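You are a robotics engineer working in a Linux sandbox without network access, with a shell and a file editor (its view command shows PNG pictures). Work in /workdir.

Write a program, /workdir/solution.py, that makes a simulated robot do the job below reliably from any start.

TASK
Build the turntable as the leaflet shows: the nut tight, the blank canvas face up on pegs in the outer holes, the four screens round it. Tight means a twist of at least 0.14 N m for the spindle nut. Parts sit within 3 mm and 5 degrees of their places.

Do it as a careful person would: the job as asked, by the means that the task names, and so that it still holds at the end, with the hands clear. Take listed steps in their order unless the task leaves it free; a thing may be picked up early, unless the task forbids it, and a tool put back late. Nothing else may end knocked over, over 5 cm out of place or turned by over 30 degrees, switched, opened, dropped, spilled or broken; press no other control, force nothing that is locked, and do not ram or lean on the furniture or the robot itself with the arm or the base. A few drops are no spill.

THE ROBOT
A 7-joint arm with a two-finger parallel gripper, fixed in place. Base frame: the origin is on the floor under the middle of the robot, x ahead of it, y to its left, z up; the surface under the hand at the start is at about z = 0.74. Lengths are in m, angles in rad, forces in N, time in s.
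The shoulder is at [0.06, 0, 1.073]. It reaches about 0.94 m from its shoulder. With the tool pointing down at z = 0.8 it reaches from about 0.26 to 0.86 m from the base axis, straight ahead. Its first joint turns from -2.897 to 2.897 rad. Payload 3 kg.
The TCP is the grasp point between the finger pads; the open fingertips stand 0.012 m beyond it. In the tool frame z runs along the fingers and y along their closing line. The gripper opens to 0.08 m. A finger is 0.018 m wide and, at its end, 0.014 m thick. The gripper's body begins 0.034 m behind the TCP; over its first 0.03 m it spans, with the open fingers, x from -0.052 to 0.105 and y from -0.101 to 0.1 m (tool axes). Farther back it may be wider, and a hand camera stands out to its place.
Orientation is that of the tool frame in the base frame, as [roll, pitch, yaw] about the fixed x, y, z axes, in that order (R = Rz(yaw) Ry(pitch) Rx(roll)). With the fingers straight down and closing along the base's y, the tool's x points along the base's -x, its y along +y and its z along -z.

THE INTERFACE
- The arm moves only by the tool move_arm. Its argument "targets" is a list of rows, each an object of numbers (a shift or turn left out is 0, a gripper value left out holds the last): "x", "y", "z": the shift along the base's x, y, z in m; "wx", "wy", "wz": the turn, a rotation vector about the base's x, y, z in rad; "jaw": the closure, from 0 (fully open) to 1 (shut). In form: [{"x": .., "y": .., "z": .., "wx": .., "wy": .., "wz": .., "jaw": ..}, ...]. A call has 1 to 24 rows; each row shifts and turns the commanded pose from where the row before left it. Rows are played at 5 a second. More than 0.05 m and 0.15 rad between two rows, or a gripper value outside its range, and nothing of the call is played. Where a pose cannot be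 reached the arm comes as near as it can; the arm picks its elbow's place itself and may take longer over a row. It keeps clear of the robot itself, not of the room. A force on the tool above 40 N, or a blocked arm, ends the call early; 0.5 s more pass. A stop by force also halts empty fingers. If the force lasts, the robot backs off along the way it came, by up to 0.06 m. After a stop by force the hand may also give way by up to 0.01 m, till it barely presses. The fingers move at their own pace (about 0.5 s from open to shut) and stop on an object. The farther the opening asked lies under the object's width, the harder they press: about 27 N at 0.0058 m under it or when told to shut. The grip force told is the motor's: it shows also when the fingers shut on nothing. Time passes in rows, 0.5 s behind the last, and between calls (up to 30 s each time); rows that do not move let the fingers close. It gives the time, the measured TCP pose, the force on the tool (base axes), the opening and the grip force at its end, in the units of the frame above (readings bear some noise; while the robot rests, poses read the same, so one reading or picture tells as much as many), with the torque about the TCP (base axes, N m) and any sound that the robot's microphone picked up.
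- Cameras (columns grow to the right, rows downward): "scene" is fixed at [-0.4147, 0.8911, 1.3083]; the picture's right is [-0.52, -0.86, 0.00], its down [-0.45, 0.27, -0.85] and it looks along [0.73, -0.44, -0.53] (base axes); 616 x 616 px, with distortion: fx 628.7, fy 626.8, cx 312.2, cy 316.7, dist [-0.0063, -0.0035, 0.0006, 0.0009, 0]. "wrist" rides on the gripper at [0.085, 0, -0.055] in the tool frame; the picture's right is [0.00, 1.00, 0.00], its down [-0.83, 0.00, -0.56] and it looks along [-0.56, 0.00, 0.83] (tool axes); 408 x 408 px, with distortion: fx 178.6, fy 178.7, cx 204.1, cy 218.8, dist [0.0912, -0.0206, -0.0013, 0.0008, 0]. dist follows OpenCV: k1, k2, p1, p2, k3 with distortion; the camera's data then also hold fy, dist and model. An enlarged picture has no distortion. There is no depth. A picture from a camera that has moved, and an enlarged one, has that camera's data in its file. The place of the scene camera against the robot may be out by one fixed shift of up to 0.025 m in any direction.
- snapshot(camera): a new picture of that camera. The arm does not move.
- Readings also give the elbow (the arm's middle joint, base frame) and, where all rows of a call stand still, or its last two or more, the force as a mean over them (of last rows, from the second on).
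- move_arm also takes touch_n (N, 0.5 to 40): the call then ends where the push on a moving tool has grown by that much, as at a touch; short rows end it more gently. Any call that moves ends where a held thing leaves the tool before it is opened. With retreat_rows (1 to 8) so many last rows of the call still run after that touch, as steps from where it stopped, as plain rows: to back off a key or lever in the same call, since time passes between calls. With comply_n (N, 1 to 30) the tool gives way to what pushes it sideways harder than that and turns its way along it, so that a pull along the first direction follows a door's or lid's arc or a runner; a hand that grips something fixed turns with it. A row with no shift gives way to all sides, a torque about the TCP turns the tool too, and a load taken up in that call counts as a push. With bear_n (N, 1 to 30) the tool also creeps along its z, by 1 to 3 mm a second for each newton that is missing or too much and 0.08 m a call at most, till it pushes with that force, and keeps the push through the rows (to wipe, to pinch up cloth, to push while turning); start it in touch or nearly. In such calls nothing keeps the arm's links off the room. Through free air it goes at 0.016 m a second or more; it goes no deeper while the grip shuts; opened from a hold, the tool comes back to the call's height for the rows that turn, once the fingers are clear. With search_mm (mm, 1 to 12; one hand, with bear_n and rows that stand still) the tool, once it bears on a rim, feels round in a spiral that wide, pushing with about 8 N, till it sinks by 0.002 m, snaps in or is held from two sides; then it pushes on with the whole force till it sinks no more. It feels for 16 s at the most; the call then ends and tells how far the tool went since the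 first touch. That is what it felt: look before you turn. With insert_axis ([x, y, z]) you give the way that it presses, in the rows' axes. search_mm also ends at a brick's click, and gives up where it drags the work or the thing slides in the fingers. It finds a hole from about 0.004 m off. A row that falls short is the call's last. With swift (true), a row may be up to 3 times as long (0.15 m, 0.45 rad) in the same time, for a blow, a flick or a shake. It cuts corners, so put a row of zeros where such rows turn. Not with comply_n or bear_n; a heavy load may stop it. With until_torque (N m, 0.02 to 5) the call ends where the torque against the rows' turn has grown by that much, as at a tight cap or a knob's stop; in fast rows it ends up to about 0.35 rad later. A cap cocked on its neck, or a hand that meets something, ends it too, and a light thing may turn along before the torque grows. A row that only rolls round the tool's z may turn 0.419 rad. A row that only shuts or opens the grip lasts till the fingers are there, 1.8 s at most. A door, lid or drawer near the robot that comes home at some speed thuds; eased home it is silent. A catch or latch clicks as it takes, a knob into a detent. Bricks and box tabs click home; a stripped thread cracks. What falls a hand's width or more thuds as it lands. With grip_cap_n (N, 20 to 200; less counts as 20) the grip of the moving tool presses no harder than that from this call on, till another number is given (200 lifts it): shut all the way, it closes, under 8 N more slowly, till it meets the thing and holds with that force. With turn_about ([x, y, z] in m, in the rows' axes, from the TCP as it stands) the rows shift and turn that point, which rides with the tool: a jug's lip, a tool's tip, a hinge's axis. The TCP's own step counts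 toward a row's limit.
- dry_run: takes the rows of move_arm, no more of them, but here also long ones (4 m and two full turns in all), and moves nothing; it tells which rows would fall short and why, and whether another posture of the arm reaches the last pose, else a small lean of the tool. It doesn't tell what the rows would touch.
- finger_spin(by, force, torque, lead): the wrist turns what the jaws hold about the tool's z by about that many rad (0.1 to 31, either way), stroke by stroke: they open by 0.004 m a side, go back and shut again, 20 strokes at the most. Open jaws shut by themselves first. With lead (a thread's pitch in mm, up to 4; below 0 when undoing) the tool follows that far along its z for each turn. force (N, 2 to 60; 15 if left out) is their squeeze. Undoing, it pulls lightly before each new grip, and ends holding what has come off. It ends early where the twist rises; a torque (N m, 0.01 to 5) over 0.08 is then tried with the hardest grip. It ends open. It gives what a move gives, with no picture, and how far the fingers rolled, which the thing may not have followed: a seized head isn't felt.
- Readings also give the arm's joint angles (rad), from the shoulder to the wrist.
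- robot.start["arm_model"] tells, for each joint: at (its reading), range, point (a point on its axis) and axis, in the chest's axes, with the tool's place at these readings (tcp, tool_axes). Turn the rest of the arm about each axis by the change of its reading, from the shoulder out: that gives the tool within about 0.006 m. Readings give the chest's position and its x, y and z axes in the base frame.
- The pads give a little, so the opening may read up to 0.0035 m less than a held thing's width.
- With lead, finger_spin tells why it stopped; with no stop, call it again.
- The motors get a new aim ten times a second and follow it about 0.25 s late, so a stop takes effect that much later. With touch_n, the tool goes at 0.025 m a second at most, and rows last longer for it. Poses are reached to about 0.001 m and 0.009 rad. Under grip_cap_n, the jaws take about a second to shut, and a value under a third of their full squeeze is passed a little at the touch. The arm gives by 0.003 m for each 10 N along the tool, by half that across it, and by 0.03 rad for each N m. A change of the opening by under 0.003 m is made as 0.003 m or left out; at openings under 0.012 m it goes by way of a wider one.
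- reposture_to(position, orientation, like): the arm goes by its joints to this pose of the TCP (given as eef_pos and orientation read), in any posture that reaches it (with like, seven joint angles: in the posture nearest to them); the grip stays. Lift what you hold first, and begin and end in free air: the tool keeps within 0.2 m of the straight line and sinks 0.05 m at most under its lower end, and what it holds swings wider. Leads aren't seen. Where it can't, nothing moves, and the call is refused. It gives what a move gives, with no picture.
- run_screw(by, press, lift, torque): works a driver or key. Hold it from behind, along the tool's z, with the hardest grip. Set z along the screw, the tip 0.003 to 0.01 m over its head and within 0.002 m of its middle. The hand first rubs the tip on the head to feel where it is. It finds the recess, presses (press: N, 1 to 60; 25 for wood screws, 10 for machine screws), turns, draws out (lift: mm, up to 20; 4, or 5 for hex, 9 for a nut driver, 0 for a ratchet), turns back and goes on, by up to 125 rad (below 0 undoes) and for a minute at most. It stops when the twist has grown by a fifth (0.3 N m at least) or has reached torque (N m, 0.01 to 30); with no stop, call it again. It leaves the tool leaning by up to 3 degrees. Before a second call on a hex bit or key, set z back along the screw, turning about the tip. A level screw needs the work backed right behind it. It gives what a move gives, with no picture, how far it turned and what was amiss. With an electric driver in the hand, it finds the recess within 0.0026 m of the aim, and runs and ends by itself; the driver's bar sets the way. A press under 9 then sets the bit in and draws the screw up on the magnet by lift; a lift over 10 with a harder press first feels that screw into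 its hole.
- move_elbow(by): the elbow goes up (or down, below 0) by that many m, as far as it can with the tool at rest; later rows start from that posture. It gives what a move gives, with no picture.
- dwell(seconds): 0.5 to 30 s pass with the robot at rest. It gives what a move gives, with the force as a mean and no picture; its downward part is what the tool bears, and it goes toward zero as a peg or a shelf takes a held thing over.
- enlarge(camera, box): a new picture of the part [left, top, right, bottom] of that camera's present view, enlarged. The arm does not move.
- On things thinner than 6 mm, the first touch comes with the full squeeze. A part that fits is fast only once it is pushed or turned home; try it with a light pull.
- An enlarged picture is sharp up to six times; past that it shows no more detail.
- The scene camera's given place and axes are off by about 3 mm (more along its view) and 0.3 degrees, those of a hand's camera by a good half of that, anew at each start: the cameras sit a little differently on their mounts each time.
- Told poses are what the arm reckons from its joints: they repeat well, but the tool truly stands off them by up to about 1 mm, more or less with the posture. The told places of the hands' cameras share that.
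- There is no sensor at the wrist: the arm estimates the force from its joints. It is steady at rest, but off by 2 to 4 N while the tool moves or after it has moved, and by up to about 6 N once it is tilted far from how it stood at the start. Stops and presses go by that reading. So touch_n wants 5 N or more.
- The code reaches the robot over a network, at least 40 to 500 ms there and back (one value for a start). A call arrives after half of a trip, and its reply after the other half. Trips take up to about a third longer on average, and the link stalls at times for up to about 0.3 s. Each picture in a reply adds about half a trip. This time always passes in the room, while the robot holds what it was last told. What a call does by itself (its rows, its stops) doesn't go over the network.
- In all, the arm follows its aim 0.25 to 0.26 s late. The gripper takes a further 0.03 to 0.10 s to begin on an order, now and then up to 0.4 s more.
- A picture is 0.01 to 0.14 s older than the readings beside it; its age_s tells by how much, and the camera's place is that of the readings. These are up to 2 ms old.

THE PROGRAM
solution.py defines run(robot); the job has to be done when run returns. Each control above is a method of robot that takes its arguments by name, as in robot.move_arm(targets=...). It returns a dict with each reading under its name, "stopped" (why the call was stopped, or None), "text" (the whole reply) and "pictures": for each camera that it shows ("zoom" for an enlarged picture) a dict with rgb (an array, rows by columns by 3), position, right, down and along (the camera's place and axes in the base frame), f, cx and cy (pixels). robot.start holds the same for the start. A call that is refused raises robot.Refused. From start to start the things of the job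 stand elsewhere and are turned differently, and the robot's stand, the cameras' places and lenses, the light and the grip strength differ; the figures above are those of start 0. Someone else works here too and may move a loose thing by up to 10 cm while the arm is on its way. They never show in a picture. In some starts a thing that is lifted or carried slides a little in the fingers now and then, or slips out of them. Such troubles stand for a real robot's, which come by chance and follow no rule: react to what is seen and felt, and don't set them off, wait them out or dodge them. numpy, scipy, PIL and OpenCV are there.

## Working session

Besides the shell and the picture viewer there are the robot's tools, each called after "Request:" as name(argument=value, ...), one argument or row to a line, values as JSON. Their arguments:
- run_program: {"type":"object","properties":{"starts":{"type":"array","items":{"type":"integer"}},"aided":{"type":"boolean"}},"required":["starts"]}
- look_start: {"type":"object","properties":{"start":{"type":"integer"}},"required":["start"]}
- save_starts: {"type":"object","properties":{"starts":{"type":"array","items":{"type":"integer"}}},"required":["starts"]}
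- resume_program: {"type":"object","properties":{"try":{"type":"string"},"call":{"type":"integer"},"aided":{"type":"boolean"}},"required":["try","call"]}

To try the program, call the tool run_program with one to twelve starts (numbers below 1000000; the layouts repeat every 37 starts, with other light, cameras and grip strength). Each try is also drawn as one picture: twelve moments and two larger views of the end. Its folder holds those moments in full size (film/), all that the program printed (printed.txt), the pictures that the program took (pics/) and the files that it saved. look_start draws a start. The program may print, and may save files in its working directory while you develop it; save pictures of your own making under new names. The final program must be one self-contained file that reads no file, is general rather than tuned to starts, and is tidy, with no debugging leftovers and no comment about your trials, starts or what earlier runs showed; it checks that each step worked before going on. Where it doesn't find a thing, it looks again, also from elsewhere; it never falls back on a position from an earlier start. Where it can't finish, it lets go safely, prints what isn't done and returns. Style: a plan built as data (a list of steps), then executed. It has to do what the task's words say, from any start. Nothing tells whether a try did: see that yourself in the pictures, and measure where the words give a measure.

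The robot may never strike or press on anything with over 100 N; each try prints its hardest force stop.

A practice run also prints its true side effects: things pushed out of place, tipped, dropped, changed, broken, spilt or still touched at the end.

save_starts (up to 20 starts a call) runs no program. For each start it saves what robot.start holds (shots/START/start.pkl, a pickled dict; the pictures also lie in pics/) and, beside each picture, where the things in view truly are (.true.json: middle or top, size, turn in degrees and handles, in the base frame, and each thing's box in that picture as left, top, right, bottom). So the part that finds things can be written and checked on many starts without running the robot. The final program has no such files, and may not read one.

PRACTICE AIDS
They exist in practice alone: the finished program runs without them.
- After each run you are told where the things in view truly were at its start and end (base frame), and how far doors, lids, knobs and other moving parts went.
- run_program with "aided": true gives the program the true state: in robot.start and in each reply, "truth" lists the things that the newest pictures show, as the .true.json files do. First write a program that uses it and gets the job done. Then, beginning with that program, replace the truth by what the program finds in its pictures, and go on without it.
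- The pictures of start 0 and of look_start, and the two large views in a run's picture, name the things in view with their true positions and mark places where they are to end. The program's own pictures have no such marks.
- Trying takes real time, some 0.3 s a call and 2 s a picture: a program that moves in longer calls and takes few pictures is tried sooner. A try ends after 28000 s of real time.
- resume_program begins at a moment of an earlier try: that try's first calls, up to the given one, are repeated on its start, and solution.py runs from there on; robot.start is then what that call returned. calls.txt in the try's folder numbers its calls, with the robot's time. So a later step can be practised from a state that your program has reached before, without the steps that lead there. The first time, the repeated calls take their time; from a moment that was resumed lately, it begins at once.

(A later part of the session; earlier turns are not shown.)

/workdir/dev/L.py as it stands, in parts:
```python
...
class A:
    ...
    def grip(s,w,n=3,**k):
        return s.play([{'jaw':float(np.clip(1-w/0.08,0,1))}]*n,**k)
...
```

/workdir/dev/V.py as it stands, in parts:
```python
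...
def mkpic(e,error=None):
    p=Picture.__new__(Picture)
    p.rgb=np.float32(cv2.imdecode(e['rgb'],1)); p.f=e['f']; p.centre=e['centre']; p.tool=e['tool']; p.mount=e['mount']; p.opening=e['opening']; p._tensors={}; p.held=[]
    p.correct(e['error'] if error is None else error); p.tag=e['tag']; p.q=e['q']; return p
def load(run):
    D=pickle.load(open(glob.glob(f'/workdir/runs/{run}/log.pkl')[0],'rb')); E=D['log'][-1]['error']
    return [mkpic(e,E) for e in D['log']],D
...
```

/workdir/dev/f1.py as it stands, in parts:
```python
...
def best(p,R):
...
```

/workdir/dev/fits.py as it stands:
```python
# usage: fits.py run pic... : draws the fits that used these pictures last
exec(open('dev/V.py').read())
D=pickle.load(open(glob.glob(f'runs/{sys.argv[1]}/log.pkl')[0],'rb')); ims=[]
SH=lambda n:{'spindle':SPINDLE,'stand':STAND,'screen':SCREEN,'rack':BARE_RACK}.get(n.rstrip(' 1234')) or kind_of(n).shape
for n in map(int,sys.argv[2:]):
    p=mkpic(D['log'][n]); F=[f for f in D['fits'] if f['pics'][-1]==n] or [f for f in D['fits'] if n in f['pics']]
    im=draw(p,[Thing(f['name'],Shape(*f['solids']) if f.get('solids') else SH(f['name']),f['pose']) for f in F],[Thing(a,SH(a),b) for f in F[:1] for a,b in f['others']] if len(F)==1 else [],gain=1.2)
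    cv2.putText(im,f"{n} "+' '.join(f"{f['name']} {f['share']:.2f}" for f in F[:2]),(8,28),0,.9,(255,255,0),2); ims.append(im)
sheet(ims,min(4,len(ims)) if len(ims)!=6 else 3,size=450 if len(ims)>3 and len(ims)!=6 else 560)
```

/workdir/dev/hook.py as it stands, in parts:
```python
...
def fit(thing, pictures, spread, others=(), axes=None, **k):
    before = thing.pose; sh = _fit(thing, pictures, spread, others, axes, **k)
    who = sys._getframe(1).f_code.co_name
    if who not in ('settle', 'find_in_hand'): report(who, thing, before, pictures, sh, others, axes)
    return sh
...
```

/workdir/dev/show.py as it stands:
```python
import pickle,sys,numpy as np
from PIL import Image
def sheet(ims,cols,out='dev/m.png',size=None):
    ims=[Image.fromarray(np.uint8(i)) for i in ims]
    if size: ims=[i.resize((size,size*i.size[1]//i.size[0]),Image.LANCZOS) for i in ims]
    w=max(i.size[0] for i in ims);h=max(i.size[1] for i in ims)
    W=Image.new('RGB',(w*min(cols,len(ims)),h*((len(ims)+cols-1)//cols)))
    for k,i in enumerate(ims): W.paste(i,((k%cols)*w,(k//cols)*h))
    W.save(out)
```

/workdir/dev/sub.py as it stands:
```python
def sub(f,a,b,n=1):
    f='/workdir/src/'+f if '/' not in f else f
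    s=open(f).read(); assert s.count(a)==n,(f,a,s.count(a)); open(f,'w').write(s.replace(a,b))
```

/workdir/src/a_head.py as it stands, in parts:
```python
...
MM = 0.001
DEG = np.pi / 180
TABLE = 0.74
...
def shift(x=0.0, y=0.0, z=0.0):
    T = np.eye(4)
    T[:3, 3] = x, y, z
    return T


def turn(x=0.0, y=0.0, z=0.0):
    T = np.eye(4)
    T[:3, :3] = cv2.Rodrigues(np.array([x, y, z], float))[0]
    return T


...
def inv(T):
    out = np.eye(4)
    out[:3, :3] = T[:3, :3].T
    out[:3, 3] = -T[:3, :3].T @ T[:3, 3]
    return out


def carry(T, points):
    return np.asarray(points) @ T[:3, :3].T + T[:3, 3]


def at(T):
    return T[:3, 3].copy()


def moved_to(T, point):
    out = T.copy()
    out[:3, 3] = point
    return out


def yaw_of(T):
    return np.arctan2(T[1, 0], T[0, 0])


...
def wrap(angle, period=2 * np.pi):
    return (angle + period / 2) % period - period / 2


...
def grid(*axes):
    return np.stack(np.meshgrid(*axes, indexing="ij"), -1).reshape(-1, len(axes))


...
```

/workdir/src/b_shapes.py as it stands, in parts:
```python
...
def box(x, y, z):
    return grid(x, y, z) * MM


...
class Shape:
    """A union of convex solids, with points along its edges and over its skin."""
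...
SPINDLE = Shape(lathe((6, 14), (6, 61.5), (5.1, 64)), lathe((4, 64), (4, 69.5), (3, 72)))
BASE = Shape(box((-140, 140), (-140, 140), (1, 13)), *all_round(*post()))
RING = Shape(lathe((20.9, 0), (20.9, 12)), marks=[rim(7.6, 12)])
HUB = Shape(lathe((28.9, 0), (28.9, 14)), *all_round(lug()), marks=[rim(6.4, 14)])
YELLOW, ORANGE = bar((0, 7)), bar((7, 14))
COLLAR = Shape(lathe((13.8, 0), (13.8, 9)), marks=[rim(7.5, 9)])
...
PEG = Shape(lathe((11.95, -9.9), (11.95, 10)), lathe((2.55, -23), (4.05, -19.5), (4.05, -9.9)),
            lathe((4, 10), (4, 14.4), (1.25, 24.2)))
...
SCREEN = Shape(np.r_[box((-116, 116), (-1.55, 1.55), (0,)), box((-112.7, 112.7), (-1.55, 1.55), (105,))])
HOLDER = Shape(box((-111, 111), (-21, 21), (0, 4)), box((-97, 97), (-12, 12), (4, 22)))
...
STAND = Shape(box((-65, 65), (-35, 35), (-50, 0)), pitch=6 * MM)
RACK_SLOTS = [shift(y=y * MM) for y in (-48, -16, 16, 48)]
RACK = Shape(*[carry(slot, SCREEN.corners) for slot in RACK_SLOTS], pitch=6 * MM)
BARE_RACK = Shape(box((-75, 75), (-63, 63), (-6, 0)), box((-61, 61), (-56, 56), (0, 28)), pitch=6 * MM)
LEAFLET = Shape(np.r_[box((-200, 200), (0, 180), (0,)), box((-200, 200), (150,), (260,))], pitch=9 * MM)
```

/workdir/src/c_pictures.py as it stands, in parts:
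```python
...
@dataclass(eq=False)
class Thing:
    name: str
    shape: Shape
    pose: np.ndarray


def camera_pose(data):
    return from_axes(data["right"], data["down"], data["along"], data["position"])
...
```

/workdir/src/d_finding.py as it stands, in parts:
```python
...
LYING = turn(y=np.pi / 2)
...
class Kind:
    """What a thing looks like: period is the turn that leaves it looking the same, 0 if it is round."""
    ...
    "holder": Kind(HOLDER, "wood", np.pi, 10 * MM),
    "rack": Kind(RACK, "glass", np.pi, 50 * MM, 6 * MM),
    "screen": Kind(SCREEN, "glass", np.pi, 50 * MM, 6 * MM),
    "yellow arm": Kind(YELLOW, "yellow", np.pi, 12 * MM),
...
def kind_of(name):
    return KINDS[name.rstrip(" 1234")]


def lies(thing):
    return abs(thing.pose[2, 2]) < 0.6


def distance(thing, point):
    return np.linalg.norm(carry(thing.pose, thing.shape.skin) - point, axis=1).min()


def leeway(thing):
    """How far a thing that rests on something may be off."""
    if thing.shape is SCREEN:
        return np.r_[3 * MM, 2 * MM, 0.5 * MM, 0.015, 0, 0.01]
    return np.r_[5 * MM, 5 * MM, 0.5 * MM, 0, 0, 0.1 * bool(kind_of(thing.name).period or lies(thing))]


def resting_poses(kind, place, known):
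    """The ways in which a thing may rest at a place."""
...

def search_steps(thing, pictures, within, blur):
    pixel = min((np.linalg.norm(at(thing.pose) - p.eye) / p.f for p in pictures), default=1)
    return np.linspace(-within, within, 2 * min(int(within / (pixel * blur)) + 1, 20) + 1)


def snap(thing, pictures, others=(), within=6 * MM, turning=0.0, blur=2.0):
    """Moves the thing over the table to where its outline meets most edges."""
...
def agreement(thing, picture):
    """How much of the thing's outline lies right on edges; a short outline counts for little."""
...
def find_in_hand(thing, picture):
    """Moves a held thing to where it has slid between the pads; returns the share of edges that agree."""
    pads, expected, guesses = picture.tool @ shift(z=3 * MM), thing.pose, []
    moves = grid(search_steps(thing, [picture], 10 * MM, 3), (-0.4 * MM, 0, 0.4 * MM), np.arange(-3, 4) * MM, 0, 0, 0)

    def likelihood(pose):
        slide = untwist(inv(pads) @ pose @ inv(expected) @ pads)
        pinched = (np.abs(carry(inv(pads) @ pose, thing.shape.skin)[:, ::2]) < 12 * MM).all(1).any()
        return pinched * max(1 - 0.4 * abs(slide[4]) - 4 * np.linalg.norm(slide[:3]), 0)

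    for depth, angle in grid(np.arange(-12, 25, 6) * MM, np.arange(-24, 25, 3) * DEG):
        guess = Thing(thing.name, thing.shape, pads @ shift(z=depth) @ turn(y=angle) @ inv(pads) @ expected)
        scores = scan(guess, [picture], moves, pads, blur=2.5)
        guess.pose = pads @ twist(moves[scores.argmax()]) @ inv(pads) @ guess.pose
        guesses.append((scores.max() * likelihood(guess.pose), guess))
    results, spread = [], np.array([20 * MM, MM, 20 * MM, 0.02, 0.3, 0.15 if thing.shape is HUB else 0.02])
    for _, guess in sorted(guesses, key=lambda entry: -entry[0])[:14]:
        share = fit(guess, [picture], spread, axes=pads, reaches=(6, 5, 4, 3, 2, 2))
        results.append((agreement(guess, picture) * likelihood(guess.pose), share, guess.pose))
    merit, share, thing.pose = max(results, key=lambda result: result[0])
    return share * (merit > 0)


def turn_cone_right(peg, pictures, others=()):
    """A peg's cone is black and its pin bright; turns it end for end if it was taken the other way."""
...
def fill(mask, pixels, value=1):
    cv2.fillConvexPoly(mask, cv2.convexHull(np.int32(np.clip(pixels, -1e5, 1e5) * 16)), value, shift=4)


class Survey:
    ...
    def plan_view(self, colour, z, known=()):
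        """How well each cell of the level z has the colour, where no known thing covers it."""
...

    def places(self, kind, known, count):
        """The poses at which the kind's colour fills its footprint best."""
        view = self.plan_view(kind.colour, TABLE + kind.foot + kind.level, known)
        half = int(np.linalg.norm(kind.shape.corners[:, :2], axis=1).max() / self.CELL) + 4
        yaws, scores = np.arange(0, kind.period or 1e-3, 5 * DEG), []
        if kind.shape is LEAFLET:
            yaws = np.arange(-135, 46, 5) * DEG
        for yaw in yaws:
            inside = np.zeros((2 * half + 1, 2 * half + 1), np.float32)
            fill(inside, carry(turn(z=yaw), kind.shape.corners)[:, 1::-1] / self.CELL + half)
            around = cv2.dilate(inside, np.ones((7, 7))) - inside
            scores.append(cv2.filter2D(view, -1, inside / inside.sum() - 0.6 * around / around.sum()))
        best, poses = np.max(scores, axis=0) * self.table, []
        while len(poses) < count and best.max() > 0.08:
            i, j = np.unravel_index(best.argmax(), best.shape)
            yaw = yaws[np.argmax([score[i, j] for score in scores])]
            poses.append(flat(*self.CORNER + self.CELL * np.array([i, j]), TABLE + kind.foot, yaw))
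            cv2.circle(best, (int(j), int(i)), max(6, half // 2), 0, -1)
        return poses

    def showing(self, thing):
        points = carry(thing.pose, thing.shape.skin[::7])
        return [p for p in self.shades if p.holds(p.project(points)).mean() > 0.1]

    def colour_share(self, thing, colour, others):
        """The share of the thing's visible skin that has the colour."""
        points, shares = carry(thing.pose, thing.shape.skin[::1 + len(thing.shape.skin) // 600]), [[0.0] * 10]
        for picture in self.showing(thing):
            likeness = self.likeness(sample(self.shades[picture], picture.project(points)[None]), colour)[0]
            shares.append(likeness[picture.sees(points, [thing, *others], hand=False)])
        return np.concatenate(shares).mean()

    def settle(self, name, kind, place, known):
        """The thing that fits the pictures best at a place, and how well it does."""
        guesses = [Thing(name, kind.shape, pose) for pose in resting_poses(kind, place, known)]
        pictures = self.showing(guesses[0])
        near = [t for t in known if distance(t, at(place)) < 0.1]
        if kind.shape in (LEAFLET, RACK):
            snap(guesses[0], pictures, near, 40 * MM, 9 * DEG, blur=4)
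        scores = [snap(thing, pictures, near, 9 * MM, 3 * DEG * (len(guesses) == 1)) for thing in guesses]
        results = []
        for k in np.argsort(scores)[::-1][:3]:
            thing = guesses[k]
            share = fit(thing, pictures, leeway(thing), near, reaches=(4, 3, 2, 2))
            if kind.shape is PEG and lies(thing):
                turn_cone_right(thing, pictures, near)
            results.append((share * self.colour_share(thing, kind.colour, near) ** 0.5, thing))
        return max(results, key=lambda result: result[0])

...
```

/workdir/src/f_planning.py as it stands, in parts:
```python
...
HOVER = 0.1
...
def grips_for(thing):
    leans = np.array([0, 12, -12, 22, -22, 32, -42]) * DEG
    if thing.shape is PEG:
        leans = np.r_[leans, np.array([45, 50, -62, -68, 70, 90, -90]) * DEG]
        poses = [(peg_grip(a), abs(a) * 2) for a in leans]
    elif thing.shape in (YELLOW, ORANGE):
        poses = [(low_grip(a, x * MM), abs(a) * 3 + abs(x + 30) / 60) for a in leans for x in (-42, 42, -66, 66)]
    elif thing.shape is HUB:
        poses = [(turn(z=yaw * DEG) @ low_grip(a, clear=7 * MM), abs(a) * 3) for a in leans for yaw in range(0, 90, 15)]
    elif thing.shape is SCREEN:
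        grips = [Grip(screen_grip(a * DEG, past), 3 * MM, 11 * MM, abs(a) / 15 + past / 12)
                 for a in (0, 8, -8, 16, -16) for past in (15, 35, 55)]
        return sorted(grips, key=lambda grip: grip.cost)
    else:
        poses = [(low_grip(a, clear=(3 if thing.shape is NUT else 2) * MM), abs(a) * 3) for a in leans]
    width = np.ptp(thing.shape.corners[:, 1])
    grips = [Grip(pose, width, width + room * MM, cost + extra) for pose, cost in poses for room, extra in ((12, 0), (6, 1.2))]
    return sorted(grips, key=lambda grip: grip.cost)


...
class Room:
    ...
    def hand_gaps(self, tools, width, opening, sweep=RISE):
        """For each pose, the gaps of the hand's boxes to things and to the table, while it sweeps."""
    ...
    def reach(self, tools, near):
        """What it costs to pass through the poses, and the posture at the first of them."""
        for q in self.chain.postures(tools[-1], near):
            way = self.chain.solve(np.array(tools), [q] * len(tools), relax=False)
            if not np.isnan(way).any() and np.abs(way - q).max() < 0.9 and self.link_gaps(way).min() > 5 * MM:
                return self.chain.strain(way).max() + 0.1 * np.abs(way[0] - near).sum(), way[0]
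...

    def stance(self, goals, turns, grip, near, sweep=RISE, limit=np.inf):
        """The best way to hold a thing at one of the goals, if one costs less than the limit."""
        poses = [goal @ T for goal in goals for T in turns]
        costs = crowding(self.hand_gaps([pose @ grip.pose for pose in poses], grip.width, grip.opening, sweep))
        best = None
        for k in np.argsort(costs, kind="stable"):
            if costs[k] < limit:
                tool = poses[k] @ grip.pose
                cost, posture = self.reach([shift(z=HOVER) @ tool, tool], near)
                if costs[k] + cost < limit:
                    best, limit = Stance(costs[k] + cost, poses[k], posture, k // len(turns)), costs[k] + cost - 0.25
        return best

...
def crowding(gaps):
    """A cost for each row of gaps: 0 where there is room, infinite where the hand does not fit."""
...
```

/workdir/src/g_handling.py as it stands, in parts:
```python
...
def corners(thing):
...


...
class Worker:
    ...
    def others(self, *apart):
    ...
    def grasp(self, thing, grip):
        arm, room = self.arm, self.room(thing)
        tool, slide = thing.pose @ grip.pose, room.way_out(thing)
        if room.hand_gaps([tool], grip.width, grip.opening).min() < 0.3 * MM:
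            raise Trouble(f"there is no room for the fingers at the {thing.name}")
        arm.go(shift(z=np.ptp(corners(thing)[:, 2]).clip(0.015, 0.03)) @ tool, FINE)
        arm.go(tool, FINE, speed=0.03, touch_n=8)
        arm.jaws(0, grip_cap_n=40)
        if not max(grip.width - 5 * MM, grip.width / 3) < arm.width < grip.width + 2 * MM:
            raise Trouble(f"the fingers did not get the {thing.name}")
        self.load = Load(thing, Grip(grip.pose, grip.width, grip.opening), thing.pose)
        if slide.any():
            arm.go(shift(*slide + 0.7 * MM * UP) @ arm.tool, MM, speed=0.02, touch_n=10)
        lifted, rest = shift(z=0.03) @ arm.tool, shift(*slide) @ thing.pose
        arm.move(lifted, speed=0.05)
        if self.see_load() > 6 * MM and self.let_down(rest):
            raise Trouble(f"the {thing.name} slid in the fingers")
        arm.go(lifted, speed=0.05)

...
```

```bash
cd /workdir && cp -r src /tmp/src_bak1 && cat > /tmp/ed1.py <<'E'
from sub import sub
# shapes
sub('b_shapes.py','''RACK_SLOTS = [shift(y=y * MM) for y in (-48, -16, 16, 48)]
RACK = Shape(*[carry(slot, SCREEN.corners) for slot in RACK_SLOTS], pitch=6 * MM)
BARE_RACK = Shape(box((-75, 75), (-63, 63), (-6, 0)), box((-61, 61), (-56, 56), (0, 28)), pitch=6 * MM)
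''','''RACK_SLOTS = [shift(y=y * MM) for y in (-48, -16, 16, 48)]
FULL_RACK = Shape(*[carry(slot, SCREEN.corners) for slot in RACK_SLOTS], pitch=6 * MM)
RACK = Shape(box((-73.6, 73.6), (-62, 62), (-6, 0)), pitch=6 * MM,
             *[carry(slot, box((-60, 60), sides, (0, 30))) for slot in RACK_SLOTS for sides in ((-8, -2), (2, 8))])
''')
sub('b_shapes.py','''RACK = Shape(box((-73.6, 73.6), (-62, 62), (-6, 0)), pitch=6 * MM,
             *[carry(slot, box((-60, 60), sides, (0, 30))) for slot in RACK_SLOTS for sides in ((-8, -2), (2, 8))])
''','''RACK = Shape(*[carry(slot, box((-60, 60), wall, (0, 30))) for slot in RACK_SLOTS for wall in ((-8, -2), (2, 8))],
             box((-73.6, 73.6), (-62, 62), (-6, 0)), pitch=6 * MM)
''')
sub('d_finding.py','"rack": Kind(RACK,','"rack": Kind(FULL_RACK,')
sub('d_finding.py','in (LEAFLET, RACK)','in (LEAFLET, FULL_RACK)')
sub('j_screens.py','BARE_RACK','RACK')
sub('/workdir/dev/fits.py','BARE_RACK','RACK')
E
PYTHONPATH=dev python /tmp/ed1.py && cat > /tmp/t_rack.py <<'E'
exec(open('dev/V.py').read())
for d in sorted(glob.glob('runs/02[67]*')):
    D=pickle.load(open(d+'/log.pkl','rb')); F=[f for f in D['fits'] if f['who']=='take' and f['name'].startswith('screen')]
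    if not F: continue
    R=[f for f in D['fits'] if f['who']=='find_screens'][-1]['pose']; R=moved_to(R,(*at(R)[:2],TABLE+.006))
    p0=mkpic(D['log'][[f for f in D['fits'] if f['who']=='find_screens'][-1]['pics'][-1]]); r=Thing('rack',RACK,R); s0=fit(r,[p0],np.r_[3*MM,3*MM,.5*MM,0,0,.03])
    out=[]
    for f in F[1::2]:
        P=[mkpic(D['log'][n]) for n in f['pics']]; r=Thing('rack',RACK,R)
        sh=fit(r,P,np.r_[2*MM,2*MM,.5*MM,0,0,.01],axes=R)
        T=[t for t in D['log'][f['pics'][-1]]['truth'] if 'screen' in t['name']]
        sl=r.pose@RACK_SLOTS[int(f['name'][-1])-1]; c=carry(sl,(0,0,.0525)); t=min(T,key=lambda t:np.linalg.norm(c-t['centre']))
        e=sl[:3,:3].T@(t['centre']-c)*1e3; mv=carry(inv(R),at(r.pose))*1e3
        out.append(f"{sh:.2f} mv{mv[:2].round(1)} err{e.round(1)} yaw{wrap(t['yaw']*DEG-yaw_of(sl),np.pi/2)/DEG:.1f}")
    print(d,f'{s0:.2f}'); print('   '+'\n   '.join(out))
E
OMP_NUM_THREADS=1 python /tmp/t_rack.py
```

```text
runs/026_start16 0.43
   0.50 mv[ 0.1 -1.8] err[-0.   0.1  0.8] yaw-0.1
   0.57 mv[ 0.3 -1.8] err[-0.2 -2.2  0.5] yaw-0.2
   0.62 mv[ 0.2 -1.9] err[ 0.1 -0.2  0.3] yaw-0.2
   0.63 mv[ 0.3 -2. ] err[ 0.   0.4 -0.2] yaw-0.1
runs/026_start36 0.46
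   0.49 mv[-0.2 -1.7] err[0.4 1.1 0.8] yaw-0.1
   0.55 mv[-0.1 -1.5] err[ 0.4 -1.5  0.2] yaw-0.0
   0.55 mv[ 0.4 -2.5] err[-0.1  1.5  0.5] yaw-0.1
   0.62 mv[ 0.2 -2.4] err[0.  0.5 0.1] yaw-0.0
runs/027_start0 0.54
   0.54 mv[-0.1 -1.9] err[-0.7  2.8  1.5] yaw0.0
   0.61 mv[-0.5 -1.5] err[-0.3  0.1  0.9] yaw-0.0
   0.63 mv[-0.3 -1.5] err[-0.5  2.   0.8] yaw0.0
   0.63 mv[-0.4 -1.3] err[-0.5  0.9  0.2] yaw0.1
runs/027_start1 0.57
   0.57 mv[ 0.6 -1.9] err[-0.1  0.4  1.2] yaw0.0
   0.64 mv[ 0.5 -2. ] err[-0.1 -1.8  0.8] yaw0.0
   0.64 mv[ 0.4 -1.9] err[ 0.  -0.   0.2] yaw0.1
   0.65 mv[ 0.1 -1.8] err[ 0.3  0.5 -0.2] yaw0.0
runs/027_start10 0.56
   0.54 mv[ 0.4 -1.8] err[ 0.2  0.2 -0. ] yaw-0.0
   0.60 mv[ 0.5 -2. ] err[ 0.1 -1.8  0.4] yaw-0.1
   0.64 mv[ 0.8 -1.9] err[-0.2  0.1  0.2] yaw-0.0
   0.66 mv[ 0.3 -1.8] err[ 0.4  0.5 -0.1] yaw-0.0
runs/027_start12 0.49
   0.51 mv[ 0.2 -2. ] err[0.5 1.  1.1] yaw-0.1
   0.52 mv[ 0.3 -2. ] err[ 0.5 -1.3  1.1] yaw-0.1
   0.57 mv[ 0.2 -2.1] err[0.6 0.7 0.8] yaw-0.1
   0.54 mv[ 0.1 -1.9] err[0.7 1.  0.4] yaw0.0
runs/027_start9 0.44
   0.49 mv[ 0.5 -2.1] err[-0.2  1.4  1.1] yaw0.1
   0.54 mv[ 0.7 -2.2] err[-0.4 -0.5  1.6] yaw0.2
   0.54 mv[ 0.5 -2. ] err[0.8 0.3 1.5] yaw0.2
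   0.55 mv[ 0.5 -2.2] err[-0.2  1.6  1.9] yaw0.2
   0.59 mv[ 0.3 -2.1] err[-0.   1.4  0.9] yaw0.1
   0.58 mv[ 0.1 -1.9] err[0.1 1.2 0.4] yaw0.1
```

```bash
cd /workdir && cat > /tmp/ed2.py <<'E'
from sub import sub
sub('c_pictures.py','''class Thing:
    name: str
    shape: Shape
    pose: np.ndarray
''','''class Thing:
    """A thing is astray if it has fallen and may lie tilted on others."""
    name: str
    shape: Shape
    pose: np.ndarray
    astray: bool = False
''')
sub('d_finding.py','''    if thing.shape is SCREEN:
        return np.r_[3 * MM, 2 * MM, 0.5 * MM, 0.015, 0, 0.01]
    return np.r_[5 * MM, 5 * MM, 0.5 * MM, 0, 0, 0.1 * bool(kind_of(thing.name).period or lies(thing))]
''','''    height, tilt = (3 * MM, 0.1) if thing.astray else (0.5 * MM, 0)
    return np.r_[5 * MM, 5 * MM, height, tilt, tilt, 0.1 * bool(kind_of(thing.name).period or lies(thing))]


def fit_resting(thing, pictures, spread, others, **options):
    """Fits a thing that keeps its height unless it is astray."""
    height = thing.pose[2, 3]
    share = fit(thing, pictures, spread, others, turn(z=yaw_of(thing.pose)), **options)
    if not thing.astray:
        thing.pose = moved_to(thing.pose, (*at(thing.pose)[:2], height))
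    return share
''')
sub('d_finding.py','''def search_steps(''','''def propped(shape, pose, ground, steps):
    """The pose raised, and tilted in ever finer steps, to lie as low as the ground lets it."""
    points, middle = shape.skin[::1 + len(shape.skin) // 500], shape.skin.mean(0)
    for step in steps:
        pivot = shift(*carry(pose, middle))
        poses = [pivot @ turn(x, y) @ inv(pivot) @ pose for x, y in grid(*[np.arange(-3, 4) * step] * 2)]
        lifts = [(ground(skin) - skin[:, 2]).max() for skin in (carry(T, points) for T in poses)]
        pose = shift(z=min(lifts)) @ poses[np.argmin(lifts)]
    return pose


def fallen_poses(kind, place, ground):
    """The ways in which a thing may lie at a place after a fall."""
    poses = [] if kind.shape is PEG else [propped(kind.shape, pose, ground, np.array([12, 4, 1.3]) * DEG)
                                          for pose in resting_poses(kind, place, [])]
    if kind.shape in (PEG, RING, COLLAR):
        centred = shift(z=-kind.shape.corners[:, 2].mean())
        poses += [propped(kind.shape, place @ turn(z=yaw) @ LYING @ centred, ground, [0])
                  for yaw in np.arange(0, np.pi, np.pi / 10)]
    return poses


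def search_steps(''')
sub('d_finding.py','''    results, spread = [], np.array([20 * MM, MM, 20 * MM, 0.02, 0.3, 0.15 if thing.shape is HUB else 0.02])
''','''    spread = np.array([20 * MM, MM, 20 * MM, 0.02, 0.3, 0.15 if thing.shape is HUB else 0.02])
    share = fit(thing, [picture], np.r_[[0.3 * MM] * 3, [0.002] * 3], axes=pads, reaches=(3, 2, 2))
    results = [(1.06 * agreement(thing, picture), share, thing.pose)]
''')
sub('d_finding.py','''    def places(self, kind, known, count):
        """The poses at which the kind's colour fills its footprint best."""
        view = self.plan_view(kind.colour, TABLE + kind.foot + kind.level, known)
''','''    def cells(self, points):
        return tuple(np.clip(np.int32((points[:, :2] - self.CORNER) / self.CELL + 0.5), 0, np.subtract(self.SIZE, 1)).T)

    def heights(self, things):
        """The height of the top of the things over each cell."""
        heights = np.full(self.SIZE, TABLE)
        solids = [carry(t.pose, solid) for t in things for solid in t.shape.solids]
        for solid in sorted(solids, key=lambda solid: solid[:, 2].max()):
            fill(heights, (solid[:, 1::-1] - self.CORNER[::-1]) / self.CELL, solid[:, 2].max())
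        return heights

    def places(self, kind, known, rise=0.0):
        """The poses at which the kind's colour fills its footprint best, if it lies so much above the table."""
        view = self.plan_view(kind.colour, TABLE + rise + kind.foot + kind.level, known)
''')
sub('d_finding.py','while len(poses) < count and','while len(poses) < 3 and')
s=open('/workdir/src/d_finding.py').read()
s=s[:s.index('    def settle(self')]+'''    def settle(self, guesses, known):
        """The one of the guesses for a place that fits the pictures best, and how well it does."""
        kind, pictures = kind_of(guesses[0].name), self.showing(guesses[0])
        near = [t for t in known if distance(t, at(guesses[0].pose)) < 0.1]
        if kind.shape in (LEAFLET, FULL_RACK):
            snap(guesses[0], pictures, near, 40 * MM, 9 * DEG, blur=4)
        scores = [snap(thing, pictures, near, 9 * MM, 3 * DEG * (len(guesses) == 1)) for thing in guesses]
        results = []
        for k in np.argsort(scores)[::-1][:3]:
            thing = guesses[k]
            share = fit_resting(thing, pictures, leeway(thing), near, reaches=(4, 3, 2, 2))
            if kind.shape is PEG and lies(thing):
                turn_cone_right(thing, pictures, near)
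            merit = share * self.colour_share(thing, kind.colour, near) ** 0.5
            results.append((merit * (0.88 if thing.astray else 1), thing))
        return max(results, key=lambda result: result[0])

    def find(self, name, known, seats=()):
        """The thing of that name, apart from the known ones, or None.

        With seats, it was on its way to one of them and may have fallen on top of other things.
        """
        kind = kind_of(name)
        covering = [t for t in known if t.shape is not (HOLDER if kind.shape is PEG else BASE)]
        groups = [[Thing(name, kind.shape, pose) for pose in resting_poses(kind, place, known)]
                  for place in self.places(kind, covering)]
        if seats:
            heights = self.heights([t for t in known if t.shape is not SPINDLE])
            covering = [t for t in known if t.shape not in (BASE, SPINDLE, HOLDER, RING, HUB, YELLOW, ORANGE, COLLAR)]
            groups += [[Thing(name, kind.shape, seat)] for seat in seats]
            groups += [[Thing(name, kind.shape, pose, True)
                        for pose in fallen_poses(kind, place, lambda points: heights[self.cells(points)])]
                       for rise in (10 * MM, 30 * MM, 54 * MM) for place in self.places(kind, covering, rise)]
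        results = [(merit, thing) for merit, thing in (self.settle(guesses, known) for guesses in groups) if not any(
            t.shape is thing.shape and np.linalg.norm(at(t.pose) - at(thing.pose)) < 18 * MM for t in known)]
        merit, thing = max(results, key=lambda result: result[0], default=(0, None))
        return thing if merit > 0.15 else None

    def free_spots(self, things, shoulder):
        """Places on the table within easy reach, those with most room round them first."""
        free = self.table * (self.heights(things) == TABLE)
        room = np.minimum(cv2.distanceTransform(free, cv2.DIST_L2, 5) * self.CELL, 0.12).ravel()
        points = self.CORNER + self.CELL * grid(*map(np.arange, self.SIZE))
        radius = np.linalg.norm(points - shoulder[:2], axis=1)
        room *= (radius > 0.33) & (radius < 0.72)
        while room.max() > 0.035:
            yield points[room.argmax()]
            room[np.linalg.norm(points - points[room.argmax()], axis=1) < 0.06] = 0

    def on_table(self, points):
        return cv2.erode(self.table, np.ones((9, 9)))[self.cells(points)].all()
'''
open('/workdir/src/d_finding.py','w').write(s)
sub('d_finding.py','''    "screen": Kind(SCREEN, "glass", np.pi, 50 * MM, 6 * MM),''','''    "screen": Kind(SCREEN, "glass", np.pi, 50 * MM, 6 * MM),''')
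# planning
sub('f_planning.py','3 * MM, 11 * MM, abs(a) / 15','3 * MM, 15 * MM, abs(a) / 15')
sub('f_planning.py','''        costs = crowding(self.hand_gaps([pose @ grip.pose for pose in poses], grip.width, grip.opening, sweep))
''','''        tools = np.array([pose @ grip.pose for pose in poses])
        costs = crowding(self.hand_gaps(tools, grip.width, grip.opening, sweep)) + 30 * tools[:, 2, 1] ** 2
''')
sub('f_planning.py','''                tool = poses[k] @ grip.pose
                cost, posture = self.reach([shift(z=HOVER) @ tool, tool], near)
''','''                cost, posture = self.reach([shift(z=HOVER) @ tools[k], tools[k]], near)
''')
sub('f_planning.py','''        if thing.shape is SCREEN:
            return np.zeros(3)''','''        if thing.shape is SCREEN or thing.astray:
            return np.zeros(3)''')
E
PYTHONPATH=dev python /tmp/ed2.py && cat > /tmp/t_chain.py <<'E'
exec(open('dev/V.py').read())
SH=lambda n:{'spindle':SPINDLE,'stand':STAND}.get(n) or kind_of(n).shape
for d in sorted(glob.glob('runs/02[67]*')):
    D=pickle.load(open(d+'/log.pkl','rb')); grip=None; out=[]
    for f in D['fits']:
        if f['who']=='take': grip=None
        if f['who']!='see_load' or not f['name'].startswith('screen'): continue
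        e=D['log'][f['pics'][-1]]; p=mkpic(e)
        if grip is None: grip=inv(f['ref'])@p.tool; out.append('\n  ')
        t=Thing(f['name'],SCREEN,p.tool@inv(grip)); sh=find_in_hand(t,p); g0=grip; grip=inv(t.pose)@p.tool
        def err(pose):
            c=carry(pose,(0,0,.0525)); tr=min(e['truth'],key=lambda t:np.linalg.norm(c-t['centre'])); return (pose[:3,:3].T@(tr['centre']-c)*1e3)[::2].round(1), round(np.arcsin(pose[2,0])/DEG,1), tr['tilt']
        a,b=err(f['pose']),err(t.pose)
        out.append(f'{a[0]}{a[1]}>{b[0]}{b[1]} ')
    print(d,''.join(out).replace('  ',' '))
E
OMP_NUM_THREADS=1 python /tmp/t_chain.py
```

```text
runs/026_start16 
 [-0.3 -0.2]0.5>[ 0.6 -0.8]0.2 [-1.1 0.3]-0.2>[-0.1 -1.5]-0.3 [-0.5 0.5]-0.2>[ 0.3 -1.1]-0.3 
 [-1.2 -0.6]0.6>[-1.2 -0.6]0.6 [-0.2 -1.2]-0.3>[-0.9 -1.4]0.2 [-0.1 -0.5]-0.0>[-0.9 -0.9]0.5 
 [-0.6 1.2]0.0>[-0.6 1.2]0.0 [-0.7 -1.6]-0.1>[-1.3 1. ]-0.3 [-0.5 -2.1]0.4>[-0.5 -2.1]0.4 
 [-0.4 1.2]0.3>[-0.4 1.2]0.3 [-1.  0.9]-0.5>[-1.  0.9]-0.5 [-0.6 -1.1]0.1>[-0.8 0.5]-0.1 
runs/026_start17 
runs/026_start36 
 [-0.4 -2.2]0.2>[-1.1 -1.1]-0.0 [-0.4 -2.2]0.2>[-0.8 -1.1]0.1 [ 0.2 -2.3]0.2>[-0.1 -1.3]0.1 
 [-0.2 -1.6]0.3>[-0.2 -1.6]0.3 [-0.2 -0.9]-0.0>[-0.2 -1.9]0.2 [-0.7 -1.5]0.0>[-0.7 -2.1]0.2 
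 [ 0.1 -1.7]0.3>[ 0. -1.3]-0.0 [-0. -1.3]-0.3>[-0.1 -1.1]-0.5 [-0.1 -1.5]0.1>[-0. -1.1]-0.0 
 [ 0.4 -2.4]0.3>[ 0.1 -1. ]-0.1 [ 0.1 -1.1]0.1>[ 0.1 -0.8]-0.0 [-0.7 -1. ]0.0>[-0.7 -0.7]-0.0 
runs/026_start8 
runs/027_start0 
 [ 0.8 -0.7]0.1>[ 1.6 -0.5]-0.4 [0.7 0.1]0.0>[ 1.4 -0.2]-0.3 [ 1. -0.3]-0.1>[ 1.6 -0.6]-0.3 
 [ 0.1 -0.4]6.7>[ 0.1 -0.4]6.7 [ 0.2 -0.8]-0.1>[ 0.2 -0.8]0.0 [ 0.4 -0.8]-0.0>[ 0.4 -0.7]0.0 
 [-0.5 -1.3]0.3>[-0.6 -1. ]-0.1 [ 1.1 -0.5]-0.3>[ 1. -0.4]-0.5 [ 1.3 -1. ]0.1>[ 1.3 -0.8]-0.0 
 [-0.3 -0.3]0.2>[-0.2 0.2]0.0 [ 0.6 -0.3]0.0>[0.6 0.2]-0.1 [1.1 0.3]-0.2>[1. 0.6]-0.3 
runs/027_start1 
 [-0.2 -0.9]0.3>[ 0.1 -1.2]0.2 [ 0.1 -0.8]-0.0>[ 0.2 -1.3]-0.0 [1.8 2.4]-1.7>[1.8 2.4]-1.7 [-0.3 0.1]3.5>[-0.3 0.1]3.5 [ 0.4 -0.8]-0.1>[ 0.3 -0.7]-0.1 
 [-0.2 -0.5]-0.1>[-0. -0.9]-0.1 [-0.1 -0.5]0.1>[-0.1 -0.1]0.0 [1.3 2.4]-1.6>[-0.4 0.4]-0.2 [-0.3 -0.5]1.9>[0.1 0.5]1.4 [0.5 0.1]0.5>[0.5 0.6]-0.5 
 [-0.1 -1.5]0.3>[ 0.4 -0.9]-0.1 [-0.3 0.5]-0.1>[-0.6 2.2]-0.3 [1.1 2.5]-1.7>[-0.7 1.9]-0.4 
 [ 0.7 -1. ]0.4>[ 0.7 -1. ]0.4 [ 0.1 -0. ]-0.2>[ 0.1 -0.6]-0.1 [1.5 2.6]-1.6>[-0.1 -0.4]0.0 [-0.3 1.9]2.7>[-0.1 0.1]2.9 [-0.  0.2]0.3>[0. 0.2]0.3 
runs/027_start10 
 [ 0. -2.3]0.4>[ 0.1 -1.7]-0.1 [ 0.2 -1.8]-0.4>[ 0.3 -1.4]-0.6 [ 0.3 -2.5]-0.0>[ 0.4 -1.9]-0.2 
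 [ 0.2 -2. ]0.1>[ 0.2 -2. ]0.1 [ 0.5 -2.1]-0.4>[ 0.5 -2.8]-0.2 [ 0.2 -1.6]0.3>[ 0.1 -2.4]0.5 
 [ 0.4 -1.5]0.3>[ 0.4 -1.5]0.3 [ 0.3 -1.7]-0.5>[ 0.2 -2.1]-0.3 [-0.5 -1.2]-0.1>[-0.6 -1.6]0.1 
 [ 0.8 -2.1]0.3>[ 1.6 -1.2]-0.3 [ 0.3 -2.2]-0.1>[ 0.9 -1.5]-0.6 [ 0. -2.6]-0.3>[ 0.6 -1.7]-0.9 
runs/027_start11 
runs/027_start12 
 [ 1. -3.7]0.7>[ 1. -3.7]0.7 [ 1.7 -3.4]0.1>[ 1.5 -3.7]0.3 [-0. -5.]1.1>[ 1.3 -3.9]0.1 [ 0.5 -1.2]-0.2>[ 0.8 -2.8]0.0 [ 0.7 -2.7]0.7>[ 1.6 -3.4]0.3 
 [ 0.9 -5. ]1.0>[ 0.9 -5. ]1.0 [ 0.3 -1.4]-0.7>[ 0.3 -1.4]-0.7 [ 0.8 -2.2]0.3>[ 0.8 -1.9]0.2 
 [ 1.6 -5.7]0.8>[ 1.6 -5.7]0.8 [-1.9 -4.2]1.1>[-1.9 -4.2]1.1 [-2.1 -3.6]-0.4>[-2.6 -4.5]0.0 
 [ 1.2 -3.3]0.5>[ 1.2 -3.3]0.5 [ 0.5 -2.1]-0.2>[ 0.5 -2.1]-0.2 [1.9 0.1]-2.1>[ 0.8 -2.5]-0.5 
runs/027_start2 
runs/027_start5 
runs/027_start9 
 [ 0.3 -1.2]0.5>[ 0.9 -0.3]-0.2 [ 0.7 -1.3]-0.1>[ 1. -0.2]-0.6 [ 0.9 -1.9]-0.1>[ 1.3 -0.5]-0.6 
 [ 0.5 -1.5]0.2>[ 0.5 -1.5]0.2 
 [ 0.4 -1.3]-0.3>[ 0.4 -1.3]-0.3 
 [ 0.2 -1.1]0.5>[ 0.2 -1.1]0.5 [ 0.6 -0.2]-0.3>[ 0.5 -1.2]0.0 [1. 0.2]-0.1>[ 0.9 -0.8]0.2 
 [ 0. -1.6]0.4>[ 0. -1.6]0.4 [ 0.2 -0.9]-0.4>[ 0.1 -1.1]-0.3 [ 0.4 -1.1]0.1>[ 0.3 -1.5]0.3 
 [-0.3 -2. ]0.7>[-0.3 -2. ]0.7 [ 0.5 -0.5]-0.9>[ 0.5 -0.5]-0.9 [ 0.9 -0.1]0.1>[ 0.9 -0.1]0.1 
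```

```bash
cd /workdir && grep "see_load screen" runs/027_start12/trace.txt | cut -c1-150 | head -9; N=$(grep "see_load screen 3" runs/027_start12/trace.txt | sed 's/.* p\([0-9]*\) sh.*/\1/' | tr '\n' ' '); python dev/fits.py 027_start12 $N
```

```text
 922.0 c578 see_load screen 1 p193 sh 0.69 d [ 0.9  0.1 -3.2] [ 0.2 -0.8  0.1] at [0.0259 0.7485 0.7802] | true-est [ 0.6  0.9 -3.7] tilt 1
 927.7 c582 see_load screen 1 p194 sh 0.78 d [ 0.  -0.   0.2] [-0.   0.2  0. ] at [0.197  0.5848 0.8439] | true-est [ 1.1  1.3 -3.4] tilt 1
 930.7 c586 see_load screen 1 p197 sh 0.73 d [-0.6 -0.  -0.5] [ 0.2 -1.2 -0.1] at [0.1988 0.5855 0.8165] | true-est [ 0.   0.1 -5. ] tilt 1
 948.3 c599 see_load screen 1 p200 sh 0.82 d [-0.  -0.1  2.2] [-0.2  0.1  0.1] at [0.1974 0.5837 0.8417] | true-est [ 0.5  0.2 -1.2] tilt 1
 951.3 c603 see_load screen 1 p203 sh 0.78 d [-0.2 -0.  -0.5] [ 0.1 -0.6 -0. ] at [0.1972 0.5846 0.8162] | true-est [ 0.2  0.8 -2.7] tilt 0
 984.4 c627 see_load screen 2 p209 sh 0.67 d [ 0.5  0.1 -3.6] [ 0.3 -0.9  0. ] at [0.0038 0.771  0.7805] | true-est [ 0.4  1.  -5. ] tilt 1
 993.8 c632 see_load screen 2 p210 sh 0.71 d [-0.9 -0.2  2.9] [-0.1  0.5  0.1] at [0.3736 0.4081 0.8409] | true-est [ 0.   0.4 -1.4] tilt 1
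 996.9 c636 see_load screen 2 p213 sh 0.74 d [ 0.   0.  -0.3] [ 0.1 -0.  -0. ] at [0.3724 0.4088 0.8157] | true-est [ 0.8  0.4 -2.2] tilt 0
1032.2 c662 see_load screen 3 p219 sh 0.72 d [ 1.2  0.1 -4.7] [ 0.3 -0.8  0.1] at [-0.0195  0.7941  0.7812] | true-est [ 1.   1.4 -5.7] tilt 1
```

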